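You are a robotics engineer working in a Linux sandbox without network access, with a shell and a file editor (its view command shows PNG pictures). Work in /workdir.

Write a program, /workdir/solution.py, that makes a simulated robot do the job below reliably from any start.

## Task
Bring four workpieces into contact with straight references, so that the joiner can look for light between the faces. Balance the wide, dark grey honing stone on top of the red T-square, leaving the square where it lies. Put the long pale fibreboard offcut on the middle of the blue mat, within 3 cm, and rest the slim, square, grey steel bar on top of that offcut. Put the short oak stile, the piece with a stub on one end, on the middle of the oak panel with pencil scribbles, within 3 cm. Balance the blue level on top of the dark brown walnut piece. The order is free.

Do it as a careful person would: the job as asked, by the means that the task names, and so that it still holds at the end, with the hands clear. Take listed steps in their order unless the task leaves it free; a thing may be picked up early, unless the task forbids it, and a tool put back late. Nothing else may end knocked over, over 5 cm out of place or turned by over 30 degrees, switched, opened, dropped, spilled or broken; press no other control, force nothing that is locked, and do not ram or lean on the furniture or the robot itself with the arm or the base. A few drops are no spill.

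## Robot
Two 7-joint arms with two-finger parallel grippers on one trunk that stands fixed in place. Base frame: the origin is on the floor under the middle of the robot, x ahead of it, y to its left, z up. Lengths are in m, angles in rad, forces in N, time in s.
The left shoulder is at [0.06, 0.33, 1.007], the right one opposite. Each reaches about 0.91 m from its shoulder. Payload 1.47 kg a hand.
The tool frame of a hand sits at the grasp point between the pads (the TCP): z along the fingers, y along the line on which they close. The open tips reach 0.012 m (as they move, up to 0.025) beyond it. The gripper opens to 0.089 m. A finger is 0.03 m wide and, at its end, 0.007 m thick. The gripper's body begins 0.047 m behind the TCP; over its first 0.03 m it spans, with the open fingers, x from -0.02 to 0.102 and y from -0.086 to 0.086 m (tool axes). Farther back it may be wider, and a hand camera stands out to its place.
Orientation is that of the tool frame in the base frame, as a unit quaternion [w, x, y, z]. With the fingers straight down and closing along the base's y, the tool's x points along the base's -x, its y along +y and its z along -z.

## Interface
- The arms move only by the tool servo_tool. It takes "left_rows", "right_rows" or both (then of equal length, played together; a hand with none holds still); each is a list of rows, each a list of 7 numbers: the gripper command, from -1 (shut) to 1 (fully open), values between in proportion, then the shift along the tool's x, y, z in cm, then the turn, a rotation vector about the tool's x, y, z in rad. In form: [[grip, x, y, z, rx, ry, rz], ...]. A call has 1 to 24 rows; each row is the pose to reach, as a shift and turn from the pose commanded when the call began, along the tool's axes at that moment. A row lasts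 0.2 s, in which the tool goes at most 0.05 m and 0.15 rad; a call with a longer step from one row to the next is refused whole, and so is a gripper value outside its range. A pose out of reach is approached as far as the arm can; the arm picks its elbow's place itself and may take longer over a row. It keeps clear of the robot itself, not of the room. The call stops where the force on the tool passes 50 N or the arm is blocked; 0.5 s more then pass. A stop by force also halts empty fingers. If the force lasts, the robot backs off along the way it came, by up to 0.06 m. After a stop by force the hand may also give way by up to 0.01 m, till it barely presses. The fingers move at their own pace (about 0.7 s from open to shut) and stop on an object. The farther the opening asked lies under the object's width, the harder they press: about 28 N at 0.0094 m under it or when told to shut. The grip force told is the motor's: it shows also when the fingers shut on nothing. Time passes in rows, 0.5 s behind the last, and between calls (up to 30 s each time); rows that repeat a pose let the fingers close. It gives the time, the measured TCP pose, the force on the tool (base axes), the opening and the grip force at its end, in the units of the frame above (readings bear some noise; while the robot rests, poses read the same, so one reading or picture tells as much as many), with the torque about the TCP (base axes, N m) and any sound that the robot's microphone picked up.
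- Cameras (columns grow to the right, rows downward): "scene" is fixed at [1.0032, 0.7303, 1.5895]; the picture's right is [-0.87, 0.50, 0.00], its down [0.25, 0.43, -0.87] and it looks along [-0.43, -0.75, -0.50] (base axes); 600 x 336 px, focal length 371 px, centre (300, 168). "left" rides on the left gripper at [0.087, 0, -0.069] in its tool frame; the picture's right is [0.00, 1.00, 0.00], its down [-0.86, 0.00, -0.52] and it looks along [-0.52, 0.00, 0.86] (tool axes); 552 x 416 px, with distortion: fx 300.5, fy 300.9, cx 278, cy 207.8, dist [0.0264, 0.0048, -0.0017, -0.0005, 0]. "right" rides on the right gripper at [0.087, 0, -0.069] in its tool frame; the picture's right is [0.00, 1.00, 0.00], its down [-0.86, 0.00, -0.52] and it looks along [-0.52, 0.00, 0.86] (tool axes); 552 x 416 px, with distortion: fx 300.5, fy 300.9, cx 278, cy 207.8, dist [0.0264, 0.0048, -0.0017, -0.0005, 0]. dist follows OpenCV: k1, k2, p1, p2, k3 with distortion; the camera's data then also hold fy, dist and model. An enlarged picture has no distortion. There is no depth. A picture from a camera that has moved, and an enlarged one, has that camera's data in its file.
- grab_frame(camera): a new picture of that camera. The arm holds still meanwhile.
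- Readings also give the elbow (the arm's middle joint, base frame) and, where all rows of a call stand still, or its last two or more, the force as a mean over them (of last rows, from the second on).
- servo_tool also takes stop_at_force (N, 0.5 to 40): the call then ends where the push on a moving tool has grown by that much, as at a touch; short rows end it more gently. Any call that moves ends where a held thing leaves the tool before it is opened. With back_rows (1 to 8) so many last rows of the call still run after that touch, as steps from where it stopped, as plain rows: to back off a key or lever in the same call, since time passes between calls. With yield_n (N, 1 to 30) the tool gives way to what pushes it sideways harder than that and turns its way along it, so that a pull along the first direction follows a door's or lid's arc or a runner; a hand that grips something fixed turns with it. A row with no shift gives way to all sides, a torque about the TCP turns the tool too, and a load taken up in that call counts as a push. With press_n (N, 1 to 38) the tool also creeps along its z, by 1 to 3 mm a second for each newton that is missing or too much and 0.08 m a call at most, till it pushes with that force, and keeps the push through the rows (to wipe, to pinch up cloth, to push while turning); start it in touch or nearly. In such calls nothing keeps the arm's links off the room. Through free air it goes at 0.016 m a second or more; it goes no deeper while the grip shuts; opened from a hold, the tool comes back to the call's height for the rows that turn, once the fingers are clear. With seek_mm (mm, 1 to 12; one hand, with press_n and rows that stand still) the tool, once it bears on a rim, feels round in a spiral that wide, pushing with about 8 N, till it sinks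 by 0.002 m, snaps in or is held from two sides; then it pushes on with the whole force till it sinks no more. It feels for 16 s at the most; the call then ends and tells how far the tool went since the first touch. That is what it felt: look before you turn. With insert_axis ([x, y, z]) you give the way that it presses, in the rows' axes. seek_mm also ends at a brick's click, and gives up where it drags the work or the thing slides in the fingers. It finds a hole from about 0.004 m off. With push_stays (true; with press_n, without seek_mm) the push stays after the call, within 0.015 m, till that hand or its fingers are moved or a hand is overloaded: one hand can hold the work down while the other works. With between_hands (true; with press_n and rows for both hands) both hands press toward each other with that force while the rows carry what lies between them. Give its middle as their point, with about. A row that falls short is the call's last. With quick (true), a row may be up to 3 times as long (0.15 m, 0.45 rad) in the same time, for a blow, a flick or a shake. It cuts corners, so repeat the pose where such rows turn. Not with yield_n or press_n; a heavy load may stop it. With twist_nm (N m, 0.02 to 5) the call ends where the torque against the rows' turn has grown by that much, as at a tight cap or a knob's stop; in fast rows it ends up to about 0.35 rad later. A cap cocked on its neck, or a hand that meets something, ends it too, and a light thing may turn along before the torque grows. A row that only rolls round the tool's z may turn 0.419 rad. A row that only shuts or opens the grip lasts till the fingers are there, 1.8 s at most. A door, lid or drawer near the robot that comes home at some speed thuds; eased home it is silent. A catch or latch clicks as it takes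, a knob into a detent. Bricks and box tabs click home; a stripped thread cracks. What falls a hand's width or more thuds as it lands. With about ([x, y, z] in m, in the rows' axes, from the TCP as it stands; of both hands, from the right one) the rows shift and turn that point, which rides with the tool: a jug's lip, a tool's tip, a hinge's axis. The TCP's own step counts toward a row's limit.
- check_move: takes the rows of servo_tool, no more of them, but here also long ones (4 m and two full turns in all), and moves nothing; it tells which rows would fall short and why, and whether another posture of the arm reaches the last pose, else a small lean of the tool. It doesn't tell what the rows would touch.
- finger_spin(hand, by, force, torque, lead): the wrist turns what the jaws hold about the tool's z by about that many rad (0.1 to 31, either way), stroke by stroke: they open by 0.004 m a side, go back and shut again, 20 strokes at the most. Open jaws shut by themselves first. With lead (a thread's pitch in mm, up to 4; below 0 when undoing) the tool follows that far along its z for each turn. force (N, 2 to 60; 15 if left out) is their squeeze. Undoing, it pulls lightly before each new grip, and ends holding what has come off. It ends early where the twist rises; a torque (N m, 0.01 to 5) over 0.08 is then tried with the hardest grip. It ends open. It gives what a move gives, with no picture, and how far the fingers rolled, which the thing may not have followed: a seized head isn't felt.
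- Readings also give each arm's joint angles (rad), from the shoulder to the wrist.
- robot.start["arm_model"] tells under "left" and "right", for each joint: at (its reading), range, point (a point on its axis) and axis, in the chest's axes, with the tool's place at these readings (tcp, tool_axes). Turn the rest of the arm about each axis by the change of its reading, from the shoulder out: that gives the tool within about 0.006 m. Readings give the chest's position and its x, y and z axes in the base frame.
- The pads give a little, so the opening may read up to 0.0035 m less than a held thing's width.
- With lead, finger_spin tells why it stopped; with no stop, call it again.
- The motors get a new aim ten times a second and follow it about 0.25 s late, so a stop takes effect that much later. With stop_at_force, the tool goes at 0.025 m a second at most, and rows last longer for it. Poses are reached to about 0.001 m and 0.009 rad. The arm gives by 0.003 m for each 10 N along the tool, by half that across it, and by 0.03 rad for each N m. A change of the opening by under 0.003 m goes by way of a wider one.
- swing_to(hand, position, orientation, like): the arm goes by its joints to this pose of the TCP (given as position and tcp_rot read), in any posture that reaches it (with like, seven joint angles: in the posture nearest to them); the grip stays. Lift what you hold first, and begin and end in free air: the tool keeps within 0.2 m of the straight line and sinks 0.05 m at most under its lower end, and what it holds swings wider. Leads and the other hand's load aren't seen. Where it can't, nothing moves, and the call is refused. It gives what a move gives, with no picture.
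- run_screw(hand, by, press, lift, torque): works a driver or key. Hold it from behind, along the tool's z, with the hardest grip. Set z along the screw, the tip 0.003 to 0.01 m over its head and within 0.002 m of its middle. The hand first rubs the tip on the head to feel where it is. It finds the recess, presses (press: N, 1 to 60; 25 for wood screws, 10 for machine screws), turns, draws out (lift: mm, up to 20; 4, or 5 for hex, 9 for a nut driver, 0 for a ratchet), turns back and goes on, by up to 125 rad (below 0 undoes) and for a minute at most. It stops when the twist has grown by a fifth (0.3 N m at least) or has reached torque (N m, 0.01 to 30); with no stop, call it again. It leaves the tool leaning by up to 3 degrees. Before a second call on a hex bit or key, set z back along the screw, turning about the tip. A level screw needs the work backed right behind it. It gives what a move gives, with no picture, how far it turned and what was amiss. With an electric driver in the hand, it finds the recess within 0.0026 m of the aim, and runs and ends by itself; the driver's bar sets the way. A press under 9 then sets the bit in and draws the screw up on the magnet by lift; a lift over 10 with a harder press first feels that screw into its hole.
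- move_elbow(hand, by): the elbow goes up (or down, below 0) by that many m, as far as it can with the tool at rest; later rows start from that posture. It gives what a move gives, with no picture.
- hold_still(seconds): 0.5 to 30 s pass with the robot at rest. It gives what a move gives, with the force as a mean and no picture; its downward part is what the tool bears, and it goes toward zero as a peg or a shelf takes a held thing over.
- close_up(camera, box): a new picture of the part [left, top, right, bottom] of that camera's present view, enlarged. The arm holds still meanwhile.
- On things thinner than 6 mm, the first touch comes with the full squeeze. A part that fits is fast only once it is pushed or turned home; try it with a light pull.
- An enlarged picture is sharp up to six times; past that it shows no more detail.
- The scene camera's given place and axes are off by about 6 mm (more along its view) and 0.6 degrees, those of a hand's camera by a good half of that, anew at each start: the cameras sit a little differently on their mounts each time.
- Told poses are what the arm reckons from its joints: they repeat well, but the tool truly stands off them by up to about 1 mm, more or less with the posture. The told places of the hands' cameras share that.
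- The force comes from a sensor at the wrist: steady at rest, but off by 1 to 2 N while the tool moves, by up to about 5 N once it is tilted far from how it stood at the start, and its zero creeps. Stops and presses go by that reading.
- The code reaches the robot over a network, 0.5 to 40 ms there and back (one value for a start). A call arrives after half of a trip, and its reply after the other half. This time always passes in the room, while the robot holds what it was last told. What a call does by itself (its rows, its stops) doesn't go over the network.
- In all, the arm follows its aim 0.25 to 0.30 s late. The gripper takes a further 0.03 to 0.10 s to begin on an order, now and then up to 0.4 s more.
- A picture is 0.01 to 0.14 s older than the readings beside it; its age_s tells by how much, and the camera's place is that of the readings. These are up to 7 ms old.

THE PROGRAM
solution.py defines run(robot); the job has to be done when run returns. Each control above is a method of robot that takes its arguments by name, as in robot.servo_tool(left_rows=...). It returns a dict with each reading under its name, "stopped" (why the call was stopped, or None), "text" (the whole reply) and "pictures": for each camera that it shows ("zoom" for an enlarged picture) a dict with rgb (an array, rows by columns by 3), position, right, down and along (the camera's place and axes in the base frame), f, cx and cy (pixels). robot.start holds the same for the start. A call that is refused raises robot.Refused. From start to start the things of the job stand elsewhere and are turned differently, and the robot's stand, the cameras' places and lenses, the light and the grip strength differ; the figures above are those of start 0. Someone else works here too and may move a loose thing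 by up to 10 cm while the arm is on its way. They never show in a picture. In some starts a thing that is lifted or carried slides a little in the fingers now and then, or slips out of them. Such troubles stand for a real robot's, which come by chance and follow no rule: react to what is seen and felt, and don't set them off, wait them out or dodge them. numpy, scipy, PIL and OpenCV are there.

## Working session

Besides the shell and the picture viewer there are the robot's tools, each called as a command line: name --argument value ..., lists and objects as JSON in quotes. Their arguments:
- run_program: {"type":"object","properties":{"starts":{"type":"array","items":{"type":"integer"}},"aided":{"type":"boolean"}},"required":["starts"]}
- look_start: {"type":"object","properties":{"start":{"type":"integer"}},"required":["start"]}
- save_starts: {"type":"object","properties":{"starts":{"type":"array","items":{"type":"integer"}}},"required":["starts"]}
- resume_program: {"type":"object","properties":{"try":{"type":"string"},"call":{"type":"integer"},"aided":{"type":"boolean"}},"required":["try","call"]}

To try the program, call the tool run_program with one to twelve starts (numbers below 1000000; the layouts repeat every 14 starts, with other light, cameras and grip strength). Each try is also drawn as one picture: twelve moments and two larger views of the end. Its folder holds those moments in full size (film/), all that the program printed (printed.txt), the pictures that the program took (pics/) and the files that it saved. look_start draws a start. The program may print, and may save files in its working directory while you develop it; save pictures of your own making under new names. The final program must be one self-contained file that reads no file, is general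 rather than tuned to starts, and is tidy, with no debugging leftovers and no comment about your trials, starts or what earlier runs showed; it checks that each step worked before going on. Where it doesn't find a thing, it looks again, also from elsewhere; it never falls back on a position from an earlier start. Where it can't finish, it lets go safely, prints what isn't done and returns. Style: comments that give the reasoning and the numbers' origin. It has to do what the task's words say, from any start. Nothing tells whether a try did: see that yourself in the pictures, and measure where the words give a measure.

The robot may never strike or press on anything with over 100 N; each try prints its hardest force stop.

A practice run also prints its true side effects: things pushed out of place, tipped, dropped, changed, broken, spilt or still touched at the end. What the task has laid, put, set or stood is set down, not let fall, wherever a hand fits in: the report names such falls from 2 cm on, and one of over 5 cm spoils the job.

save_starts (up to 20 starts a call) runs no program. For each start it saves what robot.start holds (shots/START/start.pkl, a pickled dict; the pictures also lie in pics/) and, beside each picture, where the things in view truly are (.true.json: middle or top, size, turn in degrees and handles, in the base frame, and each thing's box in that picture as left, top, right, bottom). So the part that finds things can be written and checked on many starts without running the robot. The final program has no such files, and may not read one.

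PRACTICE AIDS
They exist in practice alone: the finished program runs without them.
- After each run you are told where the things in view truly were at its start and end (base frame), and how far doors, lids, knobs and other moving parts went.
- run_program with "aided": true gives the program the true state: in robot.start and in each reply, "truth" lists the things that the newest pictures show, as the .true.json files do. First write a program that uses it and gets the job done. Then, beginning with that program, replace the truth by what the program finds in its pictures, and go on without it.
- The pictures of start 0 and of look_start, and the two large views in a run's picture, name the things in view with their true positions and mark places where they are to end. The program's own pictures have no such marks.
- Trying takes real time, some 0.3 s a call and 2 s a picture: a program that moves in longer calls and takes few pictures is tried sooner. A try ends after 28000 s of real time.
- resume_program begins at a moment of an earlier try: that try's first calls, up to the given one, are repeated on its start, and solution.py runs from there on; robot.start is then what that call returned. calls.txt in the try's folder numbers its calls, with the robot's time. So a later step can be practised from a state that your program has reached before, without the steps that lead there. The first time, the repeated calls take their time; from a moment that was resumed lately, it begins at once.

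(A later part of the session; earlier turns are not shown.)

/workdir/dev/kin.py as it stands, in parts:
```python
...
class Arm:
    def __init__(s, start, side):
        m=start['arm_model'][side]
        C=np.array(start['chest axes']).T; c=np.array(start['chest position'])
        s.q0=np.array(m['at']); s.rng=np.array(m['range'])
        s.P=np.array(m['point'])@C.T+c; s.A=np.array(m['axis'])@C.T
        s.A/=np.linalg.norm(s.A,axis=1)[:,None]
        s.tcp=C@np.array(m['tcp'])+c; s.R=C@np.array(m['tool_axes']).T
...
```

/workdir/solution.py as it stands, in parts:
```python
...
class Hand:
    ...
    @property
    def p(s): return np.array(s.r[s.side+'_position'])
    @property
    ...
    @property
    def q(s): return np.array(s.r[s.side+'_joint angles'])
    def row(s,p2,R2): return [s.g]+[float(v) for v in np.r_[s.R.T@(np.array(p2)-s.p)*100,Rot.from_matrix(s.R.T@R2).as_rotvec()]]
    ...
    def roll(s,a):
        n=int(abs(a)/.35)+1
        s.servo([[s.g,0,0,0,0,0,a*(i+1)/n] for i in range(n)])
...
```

View /workdir/dev/m.png

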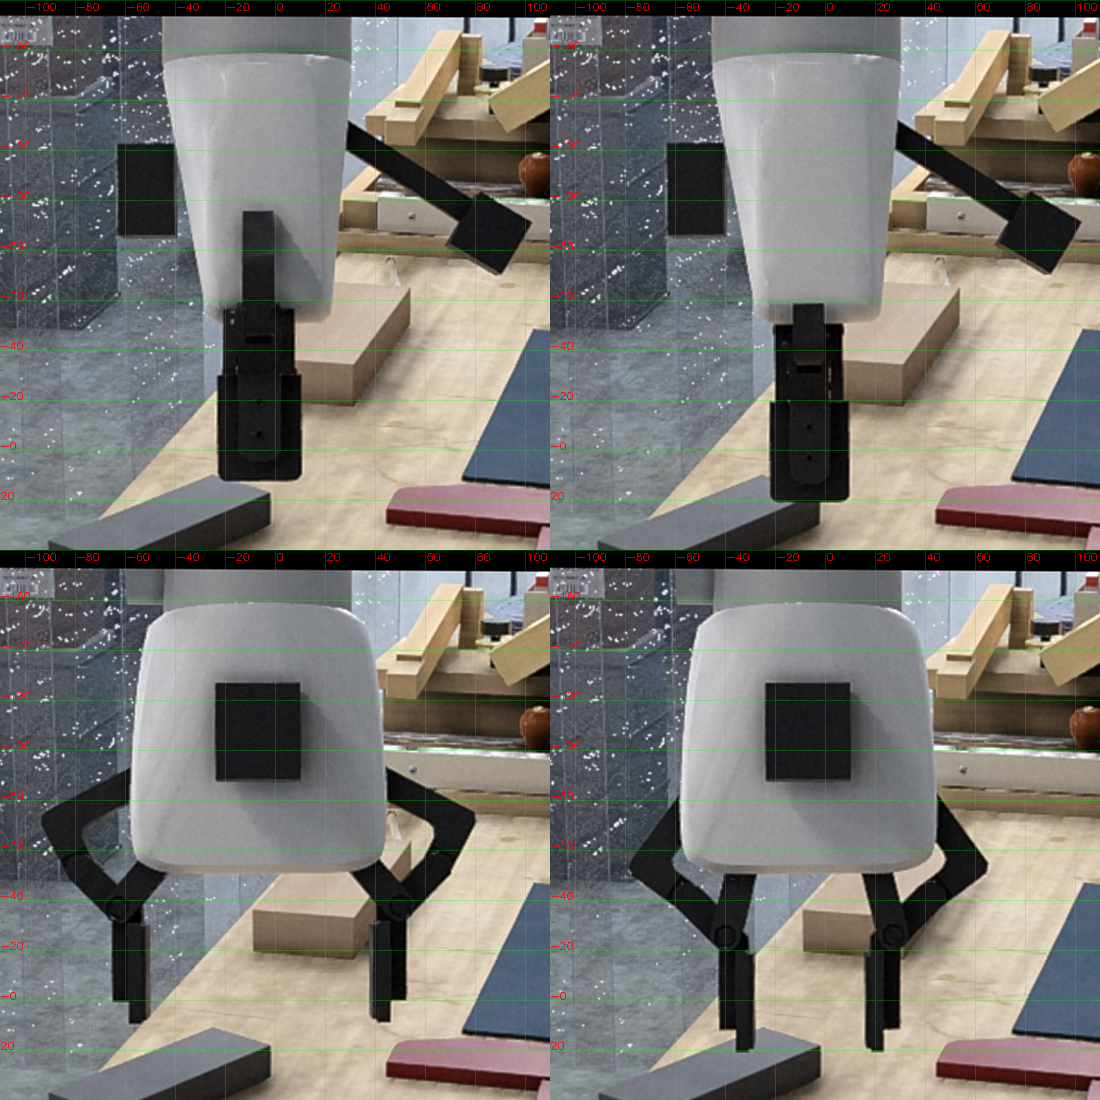

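View /workdir/dev/m2.png

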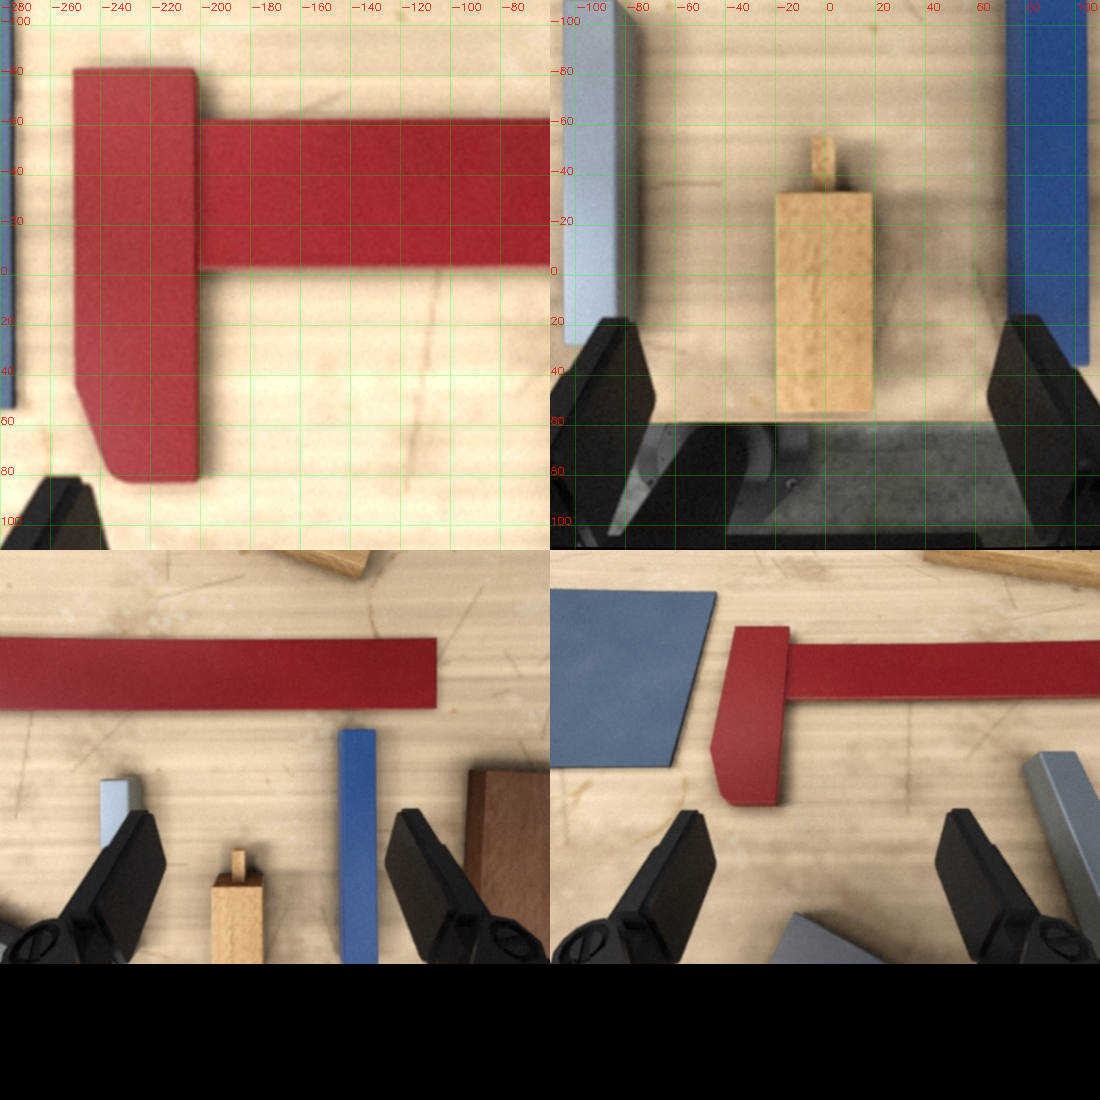

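```bash
cd /workdir; mkdir -p src; cat > src/a_head.py <<'EOF'
"""Lay five workpieces on their references on a joiner's bench."""
import itertools
from dataclasses import dataclass, replace

import cv2
import numpy as np
from scipy.spatial.transform import Rotation

rad = np.radians
UP = np.array([0.0, 0.0, 1.0])

SIZES = {
    "mat": (0.320, 0.200, 0.004),
    "square": (0.452, 0.060, 0.005),
    "panel": (0.260, 0.140, 0.020),
    "walnut": (0.160, 0.080, 0.024),
    "offcut": (0.200, 0.070, 0.030),
    "stone": (0.130, 0.045, 0.020),
    "level": (0.200, 0.028, 0.022),
    "bar": (0.150, 0.024, 0.022),
    "stile": (0.090, 0.040, 0.030),
}
STOCK = ((0.226, -0.051, 0.0), (0.277, 0.117, 0.010))
STUB = 0.025
JOBS = (("stile", "panel"), ("level", "walnut"), ("stone", "square"),
        ("offcut", "mat"), ("bar", "offcut"))
BENCH_Z = 1.04


def wrap(angle, period=2 * np.pi):
    return (angle + period / 2) % period - period / 2


def direction(angle):
    return np.array([np.cos(angle), np.sin(angle), 0.0])


def box_points(low, high, step):
    """Points that fill a box, corners included, at most `step` apart."""
    axes = [np.linspace(a, b, int(np.ceil((b - a) / step)) + 1) for a, b in zip(low, high)]
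    return np.stack(np.meshgrid(*axes), -1).reshape(-1, 3)


@dataclass(frozen=True, eq=False)
class Thing:
    name: str
    size: tuple
    foot: np.ndarray
    yaw: float
    slope: float = 0.0

    @property
    def axes(self):
        return Rotation.from_euler("ZY", [self.yaw, -self.slope]).as_matrix()

    @property
    def top(self):
        return self.foot[2] + self.size[2]

    @property
    def middle(self):
        return self.foot + direction(self.yaw) * (STUB / 3 if self.name == "stile" else 0.0)

    def boxes(self):
        length, width, height = self.size
        boxes = [((-length / 2, -width / 2, 0.0), (length / 2, width / 2, height))]
        if self.name == "square":
            boxes.append(STOCK)
        if self.name == "stile":
            boxes.append(((length / 2, -0.005, 0.005), (length / 2 + STUB, 0.005, height - 0.005)))
        return np.array(boxes)

    def to_base(self, points):
        return points @ self.axes.T + self.foot

    def to_own(self, points):
        return (points - self.foot) @ self.axes

    def points(self, step=0.012):
        return self.to_base(np.vstack([box_points(*box, step) for box in self.boxes()]))

    def distance(self, points):
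        own = self.to_own(points)
        return min(np.linalg.norm(own - np.clip(own, low, high), axis=-1).min()
                   for low, high in self.boxes())


class Setback(Exception):
    """A step did not go as planned; the bench has to be looked at afresh."""

EOF
cat > src/c_arm.py <<'EOF'

FULL_OPENING = 0.0888
ARM_LENGTH = 0.6488
WRIST_BACK, WRIST_ASIDE = 0.247, 0.076


@dataclass(frozen=True, eq=False)
class Pose:
    point: np.ndarray
    heading: float
    lean: float

    @property
    def axes(self):
        ahead = direction(self.heading)
        x = np.cos(self.lean) * ahead + np.sin(self.lean) * UP
        z = np.sin(self.lean) * ahead - np.cos(self.lean) * UP
        return np.column_stack([x, direction(self.heading - np.pi / 2), z])

    def shifted(self, by):
        return replace(self, point=self.point + by)

    def at_height(self, z):
        return self.shifted((z - self.point[2]) * UP)

    def toward(self, other, part):
        return Pose(self.point + part * (other.point - self.point),
                    self.heading + part * (other.heading - self.heading),
                    self.lean + part * (other.lean - self.lean))


def tip_reach(opening):
    return np.interp(opening, [0.0, 0.03, 0.045, 0.07, FULL_OPENING], [0.025, 0.025, 0.024, 0.019, 0.012])


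def hand_boxes(opening):
    half, tip = opening / 2, tip_reach(opening)
    finger = [((-0.016, half, tip - 0.042), (0.016, half + 0.007, tip)),
              ((-0.009, half, tip - 0.052), (0.009, half + 0.016, tip - 0.009)),
              ((-0.015, 0.0, tip - 0.085), (0.015, half + 0.018, tip - 0.045)),
              ((-0.007, half, tip - 0.095), (0.007, half + 0.046, tip - 0.060))]
    mirrored = [((x0, -y1, z0), (x1, -y0, z1)) for (x0, y0, z0), (x1, y1, z1) in finger]
    body = [((-0.026, -0.050, -0.085), (0.026, 0.050, -0.052)),
            ((-0.038, -0.050, -0.160), (0.038, 0.050, -0.085)),
            ((-0.057, -0.017, -0.123), (-0.034, 0.017, -0.085))]
    return np.array(finger + mirrored + body)


class Hand:
    def __init__(self, robot, side):
        self.robot, self.side = robot, side
        self.reading = robot.start
        self.opening = FULL_OPENING
        chest = np.array(robot.start["chest axes"]).T
        self.shoulder = (np.array(robot.start["chest position"])
                         + chest @ robot.start["arm_model"][side]["point"][0])
        self.lookout = Pose(self.shoulder + [0.25, 0.0, 0.423], 0.0, rad(56))

    def read(self, what):
        return np.array(self.reading[f"{self.side}_{what}"])

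    @property
    def axes(self):
        return Rotation.from_quat(np.roll(self.read("tcp_rot"), -1)).as_matrix()

    @property
    def pose(self):
        x, y, z = self.axes.T
        return Pose(self.read("position"), np.arctan2(y[0], -y[1]), np.arctan2(x[2], -z[2]))

    def bearing(self, point):
        return np.arctan2(point[1] - self.shoulder[1], point[0] - self.shoulder[0])

    def wrist(self, pose):
        z = pose.axes[:, 2]
        back = pose.point - WRIST_BACK * z
        aside = self.shoulder - back
        aside -= (aside @ z) * z
        return back + WRIST_ASIDE * aside / np.linalg.norm(aside)

    def slack(self, pose):
        return ARM_LENGTH - np.linalg.norm(self.wrist(pose) - self.shoulder)

    def drawn_in(self, pose, slack=0.02):
        while self.slack(pose) < slack:
            pose = pose.shifted(-0.002 * direction(self.bearing(pose.point)))
        return pose

    def rows(self, poses):
        point, axes = self.read("position"), self.axes
        grip = 2 * self.opening / FULL_OPENING - 1
        return [np.r_[grip, 100 * (p.point - point) @ axes,
                      Rotation.from_matrix(axes.T @ p.axes).as_rotvec()].tolist() for p in poses]

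    def play(self, rows, **options):
        self.reading = self.robot.servo_tool(**{f"{self.side}_rows": rows}, **options)
        return self.reading["stopped"]

    def travel(self, goal, step=0.035, **options):
        start = self.pose
        turn = np.hypot(goal.heading - start.heading, goal.lean - start.lean)
        count = int(max(np.linalg.norm(goal.point - start.point) / step, turn / 0.12)) + 1
        poses = [start.toward(goal, (i + 1) / count) for i in range(count)]
        for first in range(0, count, 24):
            stopped = self.play(self.rows(poses[first:first + 24]), **options)
            if stopped:
                return stopped
        return None

    def move(self, goal, step=0.035):
        for _ in range(2):
            stopped = self.travel(goal, step)
            if stopped:
                raise Setback(f"the {self.side} hand was stopped: {stopped}")
            if np.linalg.norm(self.pose.point - goal.point) < 0.006:
                return
        raise Setback(f"the {self.side} hand fell short")

    def feel(self, goal, force, step):
        return bool(self.travel(goal, step, stop_at_force=force))

    def set_opening(self, opening):
        self.opening = min(opening, FULL_OPENING)
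        self.play([[2 * self.opening / FULL_OPENING - 1, 0, 0, 0, 0, 0, 0]] * 2)

    def can_follow(self, poses):
        reply = self.robot.check_move(**{f"{self.side}_rows": self.rows(poses)})
        return f"{self.side} hand would fall short" not in reply

    def unfold(self):
        outward = np.sign(self.shoulder[1])
        start = self.pose
        self.move(replace(start, point=self.shoulder + [0.27, 0.0, 0.33]))
        self.play([[1, 0, 0, 0, 0, 0, -outward * np.pi * (i + 1) / 9] for i in range(9)])
        self.withdraw()

    def withdraw(self):
        self.move(self.lookout)
        if np.abs(self.read("joint angles") - LOOKOUT_JOINTS).max() > 0.35:
            turn = np.roll(Rotation.from_matrix(self.lookout.axes).as_quat(), 1)
            try:
                self.reading = self.robot.swing_to(hand=self.side, position=self.lookout.point.tolist(),
                                                   orientation=turn.tolist(), like=LOOKOUT_JOINTS)
            except self.robot.Refused:
                pass


LOOKOUT_JOINTS = [0.0, -0.939, 0.0, 1.797, 0.0, 1.306, 0.0]

EOF
cat > src/d_plan.py <<'EOF'

LEANS = rad([0, 10, 20, 30, 40, 50])
MIN_SLACK = 0.008
TIP_GAP = 0.003
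HOVER = 0.02


@dataclass(frozen=True, eq=False)
class Grip:
    hand: Hand
    turn: float     # the piece's yaw less the hand's heading
    lean: float
    back: float     # how far the TCP is behind the piece's foot
    opening: float

    def pose_for(self, piece):
        heading = wrap(piece.yaw - self.turn)
        height = TIP_GAP + tip_reach(piece.size[1]) * np.cos(self.lean) + 0.016 * np.sin(self.lean)
        return Pose(piece.foot - self.back * direction(heading) + height * UP, heading, self.lean)


@dataclass(frozen=True, eq=False)
class Plan:
    grip: Grip
    piece: Thing
    placed: Thing
    cost: float


def strain(grip, piece, rise):
    hand, pose = grip.hand, grip.pose_for(piece)
    slack = hand.slack(pose.shifted(rise * UP))
    twist = abs(pose.heading - hand.bearing(pose.point))
    if slack < MIN_SLACK or twist > rad(140) or abs(pose.heading) > rad(165):
        return np.inf
    return 30 * max(0.0, 0.04 - slack) + 0.15 * twist ** 2 * (0.5 + grip.lean)


def hand_room(bench, grip, piece):
    pose = grip.pose_for(piece)
    own = np.vstack([box_points(*box, 0.012) for opening in (grip.opening, piece.size[1])
                     for box in hand_boxes(opening)])
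    points = own @ pose.axes.T + pose.point
    sides = [grip.hand.wrist(pose)[1], (pose.point - WRIST_BACK * pose.axes[:, 2])[1]]
    if max(sides) + 0.06 > bench.span[1] or min(sides) - 0.06 < bench.span[0]:
        return 0.0
    return min(t.distance(points) for t in bench.things.values() if t.name != piece.name)


def grips(hands, piece):
    leans, backs = LEANS, (0.0, 0.015, -0.015)
    if piece.name == "stile":
        leans, backs = np.r_[LEANS, rad([55, 60])], (0.0, 0.015, 0.03)
    for hand, turn, lean, back, spare in itertools.product(hands, (0.0, np.pi), leans, backs, (0.032, 0.016)):
        cost = lean ** 2 + abs(back) * (15 if piece.name == "stile" else 100) + (spare < 0.03)
        yield Grip(hand, turn, lean, back, min(piece.size[1] + spare, FULL_OPENING)), cost


def laid(piece, point, yaw):
    turned = replace(piece, yaw=yaw, slope=0.0)
    return replace(turned, foot=point - (turned.middle - turned.foot))


def places_on(base, piece, hand):
    centre = base.foot + base.size[2] * UP
    bearing = hand.bearing(centre)
    spots = [(centre, 0.0)]
    if base.name == "square":
        spots += [(centre + s * direction(base.yaw), 10 * abs(s)) for s in (-0.1, -0.05, 0.05, 0.1)]
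    if base.name == "panel":
        spots += [(centre - s * direction(bearing), 150 * s) for s in np.arange(0.005, 0.07, 0.005)]
    yaws = np.r_[base.yaw + rad(np.arange(0, 360, 15)), bearing, bearing + np.pi]
    askew = {"stile": 0.0, "stone": 0.4, "offcut": 0.4}.get(piece.name, 2.0)
    return [(laid(piece, spot, yaw), cost + askew * abs(np.sin(yaw - base.yaw)))
            for spot, cost in spots for yaw in yaws]


def carry_height(bench, plan):
    start, end = (plan.grip.pose_for(p) for p in (plan.piece, plan.placed))
    tops = [plan.piece.foot[2], plan.placed.foot[2]]
    way = np.linspace(plan.piece.foot, plan.placed.foot, 30)
    for thing in bench.things.values():
        if thing.name != plan.piece.name and thing.distance(way) < 0.16:
            tops.append(thing.points(1.0)[:, 2].max())
    return max(tops) + HOVER + start.point[2] - plan.piece.foot[2]


def plans(hands, piece, places):
    found = []
    for hand in hands:
        options = places(hand)
        for grip, cost in grips([hand], piece):
            cost += strain(grip, piece, 0.05)
            if np.isfinite(cost):
                for placed, extra in options:
                    swing = abs(grip.pose_for(placed).heading - grip.pose_for(piece).heading)
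                    total = cost + extra + strain(grip, placed, 0.03) + 0.2 * swing
                    if np.isfinite(total):
                        found.append(Plan(grip, piece, placed, total))
    return sorted(found, key=lambda plan: plan.cost)


def viewpoint(hand, pose):
    return hand.drawn_in(pose.shifted(pose.axes @ [0.025, 0.0, -0.11]))


def workable(bench, plan):
    grip, hand = plan.grip, plan.grip.hand
    if min(hand_room(bench, grip, plan.piece), hand_room(bench, grip, plan.placed)) < 0.002:
        return False
    start, end = grip.pose_for(plan.piece), grip.pose_for(plan.placed)
    z = carry_height(bench, plan)
    lifted, arrived = hand.drawn_in(start.at_height(z), MIN_SLACK), hand.drawn_in(end.at_height(z), MIN_SLACK)
    view = viewpoint(hand, start)
    return hand.can_follow([hand.pose.toward(view, 0.5), view, start]
                           + [lifted.toward(arrived, part) for part in np.linspace(0, 1, 5)] + [end])


def choose(bench, hands, piece, base):
    for plan in plans(hands, piece, lambda hand: places_on(base, piece, hand))[:200]:
        if workable(bench, plan):
            return plan
    return None

EOF
cat > src/e_job.py <<'EOF'

def pick(bench, plan):
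    grip, hand, name = plan.grip, plan.grip.hand, plan.piece.name
    hand.opening = grip.opening
    hand.move(viewpoint(hand, grip.pose_for(plan.piece)))
    bench.look([hand])
    piece = bench.things[name]
    if np.linalg.norm(piece.foot - plan.piece.foot) > 0.025:
        raise Setback(f"the {name} has been moved")
    pose = grip.pose_for(piece)
    hand.move(pose.shifted((piece.size[2] + 0.012) * UP))
    bench.look([hand])
    if np.linalg.norm(piece.foot - bench.things[name].foot) > 0.008:
        raise Setback(f"the {name} has been moved")
    if hand.feel(pose, 6, 0.005):
        raise Setback(f"the fingers met something beside the {name}")
    hand.set_opening(0.0)
    print("   closed", hand.read("grip_width"), hand.read("grasp_force"), hand.read("ft_force"), hand.pose.point - pose.point)
    if abs(hand.read("grip_width") - piece.size[1]) > 0.007:
        raise Setback(f"the fingers did not close on the {name}")
    return piece


def carry(bench, plan, base):
    grip, hand, name = plan.grip, plan.grip.hand, plan.piece.name
    z = carry_height(bench, plan)
    hand.move(hand.drawn_in(hand.pose.at_height(z), MIN_SLACK), 0.015)
    print("   lifted", hand.read("grip_width"), hand.read("ft_force"), hand.read("moment"))
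    bench.look([hand])
    end = grip.pose_for(plan.placed)
    hand.move(hand.drawn_in(end.at_height(z), MIN_SLACK), 0.025)
    bench.look([hand])
    print("   arrived", hand.read("grip_width"), hand.read("ft_force"), hand.read("moment"))
    moved = bench.things[base.name].foot - base.foot
    if np.linalg.norm(moved) > 0.004:
        end = hand.drawn_in(end.shifted(moved), MIN_SLACK)
        hand.move(hand.drawn_in(end.at_height(z), MIN_SLACK), 0.025)
    touched = hand.feel(end.shifted(0.008 * UP), 5, 0.005) or hand.feel(end.shifted(-0.008 * UP), 5, 0.0015)
    print("   down", touched, hand.pose.point - end.point, hand.read("ft_force"), hand.read("joint angles"), hand.reading["stopped"])
    hand.set_opening(grip.opening)
    hand.move(hand.drawn_in(hand.pose.shifted((plan.piece.size[2] + 0.015) * UP), MIN_SLACK), 0.015)
    hand.move(viewpoint(hand, end))
    bench.look([hand])


def run(robot):
    hands = [Hand(robot, side) for side in ("left", "right")]
    for hand in hands:
        hand.unfold()
    bench = Bench(robot)
    bench.look(hands)
    for name, base in JOBS:
        for _ in range(3):
            plan = choose(bench, hands, bench.things[name], bench.things[base])
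            if plan is None:
                print("NO PLAN", name)
                break
            g = plan.grip
            print(name, g.hand.side, "lean %.0f back %.3f open %.3f pick %.0f place %.0f cost %.2f" % (np.degrees(g.lean), g.back, g.opening, np.degrees(g.pose_for(plan.piece).heading), np.degrees(g.pose_for(plan.placed).heading), plan.cost), plan.placed.middle - bench.things[base].foot)
            try:
                pick(bench, plan)
                carry(bench, plan, bench.things[base])
                ok = True
            except Setback as setback:
                print("SETBACK", setback)
                ok = False
                g.hand.set_opening(g.opening)
                g.hand.travel(g.hand.drawn_in(g.hand.pose.shifted(0.06 * UP)))
            g.hand.opening = FULL_OPENING
            g.hand.withdraw()
            bench.look(hands)
            if ok:
                break
EOF
cat > src/b_truth.py <<'EOF'

import pickle
np.set_printoptions(precision=4, suppress=True, linewidth=200)
TRUE = {"honing stone": "stone", "long t-square": "square", "fibreboard offcut": "offcut", "top side of the mat": "mat",
        "steel parallel block": "bar", "tenoned oak stile": "stile", "pencilled oak panel": "panel", "pocket level": "level", "walnut sample block": "walnut"}
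def true_things(truth):
    out = {}
    for t in truth:
        n = TRUE.get(t["name"])
        if not n: continue
        c = np.array(t.get("centre", t.get("top")), float); yaw = rad(t["yaw"]) + {"stone": np.pi/2, "walnut": np.pi/2, "bar": np.pi/2, "level": np.pi/2, "stile": np.pi/2, "square": np.pi}.get(n, 0)
        c[2] -= {"mat": 0.004, "square": 0.004}.get(n, SIZES[n][2] / 2)
        if n == "stile": c -= 0.0125 * direction(yaw)
        if n == "square": c += -0.0255 * direction(yaw) - 0.033 * direction(yaw + np.pi/2)
        out[n] = Thing(n, SIZES[n], c, wrap(yaw))
    return out
EOF
cat > src/b_aided.py <<'EOF'
class Bench:
    def __init__(self, robot):
        self.robot = robot; self.things = true_things(robot.start["truth"]); self.log = []; self.span = None
    def look(self, hands):
        rec = []
        for h in hands:
            r = self.robot.grab_frame(camera=h.side)
            self.things.update(true_things(r["truth"]))
            rec.append(dict(pic=r["pictures"][h.side], truth=r["truth"], side=h.side, point=h.read("position"), axes=h.axes, width=float(h.read("grip_width")), shut=h.opening == 0, t=h.reading["t"]))
        self.log.append(rec); pickle.dump(self.log, open("log.pkl", "wb"))
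        if self.span is None:
            ys = np.concatenate([self.things[n].points(1.0)[:, 1] for n in ("mat", "square", "walnut", "panel")])
            self.span = (ys.min() - 0.17, ys.max() + 0.17)
EOF
cat src/a_head.py src/b_truth.py src/b_aided.py src/c_arm.py src/d_plan.py src/e_job.py > solution.py; python3 -c "import solution"
```

```text
(no output)
```

run_program --starts '[0]' --aided true

```text
start 0: the program ran to its end; ended at 153 s after 113 calls; force stops 0; side effects: none; picture: runs/005_start0/film.png
truly, at the start (base frame, m): honing stone middle [0.528, 0.017, 1.05], turned -158.0 degrees; long t-square middle [0.695, -0.19, 1.044], turned -90.0 degrees; fibreboard offcut middle [0.582, 0.26, 1.055], turned -90.0 degrees; top side of the mat top [0.74, 0.25, 1.044], turned -90.0 degrees; steel parallel block middle [0.565, -0.17, 1.051], turned -90.0 degrees; tenoned oak stile middle [0.522, -0.27, 1.055], turned -90.0 degrees; pencilled oak panel middle [0.915, -0.228, 1.05], turned -84.0 degrees; pocket level middle [0.58, -0.37, 1.051], turned -90.0 degrees; walnut sample block middle [0.581, -0.528, 1.052], turned -118.0 degrees
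truly, at the end (base frame, m): honing stone middle [0.728, -0.216, 1.056], turned 120.0 degrees; long t-square middle [0.695, -0.19, 1.044], turned -90.0 degrees; fibreboard offcut middle [0.74, 0.25, 1.059], turned -15.0 degrees; top side of the mat top [0.74, 0.25, 1.044], turned -90.0 degrees; steel parallel block middle [0.74, 0.25, 1.085], turned -105.0 degrees; tenoned oak stile middle [0.921, -0.227, 1.075], turned -84.0 degrees; pencilled oak panel middle [0.915, -0.228, 1.05], turned -84.0 degrees; pocket level middle [0.58, -0.527, 1.075], turned -118.0 degrees; walnut sample block middle [0.581, -0.528, 1.052], turned -118.0 degrees
6  0.0005 -0.0009]
   lifted 0.04 [ 0.  -0.3 -1.5] [ 0.04 -0.07  0.03]
   arrived 0.04 [ 0.2 -0.5 -1.7] [ 0.06 -0.09  0.07]
   down True [ 0.0003 -0.0002 -0.0002] [ 0.3 -0.6  0.4] [-2.662 -0.834  2.576  1.1    0.874  0.295 -0.504] stopped in row 11 (right hand): the force on the tool changed by as much as was asked; the commanded pose now lies on the row's line, as far along as the tool got
level right lean 0 back 0.000 open 0.060 pick 0 place -28 cost 0.10 [0.    0.    0.024]
   closed 0.028 27.9 [0.  0.2 0.4] [ 0.0004 -0.0003  0.0005]
   lifted 0.028 [ 0.2  0.2 -0.9] [-0.04  0.04  0.  ]
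   arrived 0.028 [ 0.4  0.5 -1.1] [-0.08  0.06  0.  ]
   down True [-0.0001 -0.0003  0.0005] [ 0.1 -0.1  0.3] [-0.183  0.311 -0.23   1.292  0.065  1.55   0.089] stopped in row 9 (right hand): the force on the tool changed by as much as was asked; the commanded pose now lies on the row's line, as far along as the tool got
stone right lean 20 back 0.000 open 0.077 pick 112 place 30 cost 1.03 [0.    0.    0.005]
   closed 0.0448 27.5 [0.2 0.3 0.2] [ 0.0001  0.0001 -0.    ]
   lifted 0.0448 [ 0.1  0.3 -3.1] [-0.06  0.03  0.  ]
   arrived 0.0448 [-0.1  0.4 -3.4] [-0.04 -0.01 -0.02]
   down True [ 0.0003 -0.0005  0.0012] [ 0.1 -0.1 -1.4] [ 0.55   0.536 -0.639  1.199  0.511  1.208 -0.606] stopped in row 10 (right hand): the force on the tool changed by as much as was asked; the commanded pose now lies on the row's line, as far along as the tool got
offcut left lean 20 back 0.000 open 0.089 pick -90 place -15 cost 1.04 [0.    0.    0.004]
   closed 0.0701 27.7 [-2.2  0.1  1.3] [-0.0001 -0.0004 -0.0005]
   lifted 0.0701 [-0.1  0.1 -4.7] [-0.03  0.    0.  ]
   arrived 0.0701 [-0.1  0.3 -4. ] [-0.01 -0.01  0.  ]
   down True [ 0.0003 -0.0003 -0.0005] [ 0.7  0.5 -2.8] [ 0.684  0.641 -0.937  1.199  0.656  1.216 -0.457] stopped in row 10 (left hand): the force on the tool changed by as much as was asked; the commanded pose now lies on the row's line, as far along as the tool got
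bar left lean 40 back 0.000 open 0.056 pick 0 place -15 cost 0.65 [0.   0.   0.03]
   closed 0.024 27.7 [0.1 0.2 0.5] [0.0003 0.     0.0003]
   lifted 0.024 [-0.2  0.2 -6. ] [-0.02 -0.02 -0.02]
   arrived 0.024 [-0.2  0.4 -6.1] [-0.04 -0.02 -0.01]
   down True [-0.0004  0.0004  0.0005] [-0.6  0.2 -4.5] [-2.286 -0.354  2.244  1.614  0.637  0.675 -0.548] stopped in row 9 (left hand): the force on the tool changed by as much as was asked; the commanded pose now lies on the row's line, as far along as the tool got
```

View /workdir/runs/005_start0/film.png

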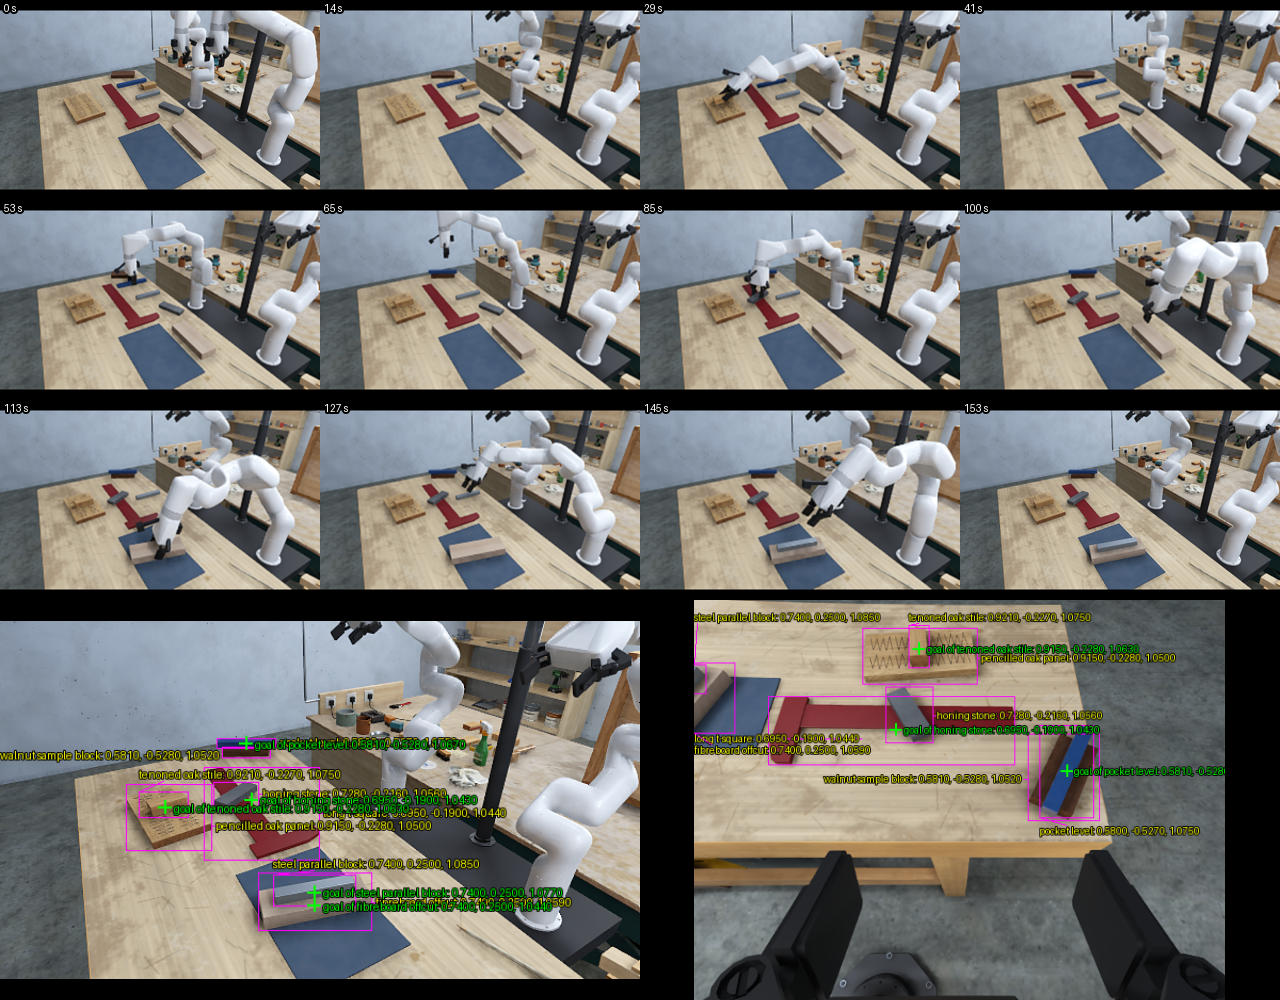

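```bash
cd /workdir; head -3 runs/005_start0/printed.txt; df -h . | tail -1; du -sh runs/005_start0
```

```text
stile right lean 60 back 0.015 open 0.072 pick 0 place 6 cost 1.39 [0.   0.   0.02]
   closed 0.04 27.7 [ 0.3 -0.2 -0.5] [-0.0006  0.0005 -0.0009]
   lifted 0.04 [ 0.  -0.3 -1.5] [ 0.04 -0.07  0.03]
/dev/vda        252G  1.5G   80G   2% /
40M	runs/005_start0
```

```bash
cd /workdir; cat >> src/b_truth.py <<'EOF'
import builtins
def print(*a):
    with open("out.txt", "a") as f: builtins.print(*a, file=f)
EOF
cat src/a_head.py src/b_truth.py src/b_aided.py src/c_arm.py src/d_plan.py src/e_job.py > solution.py
```

```text
(no output)
```

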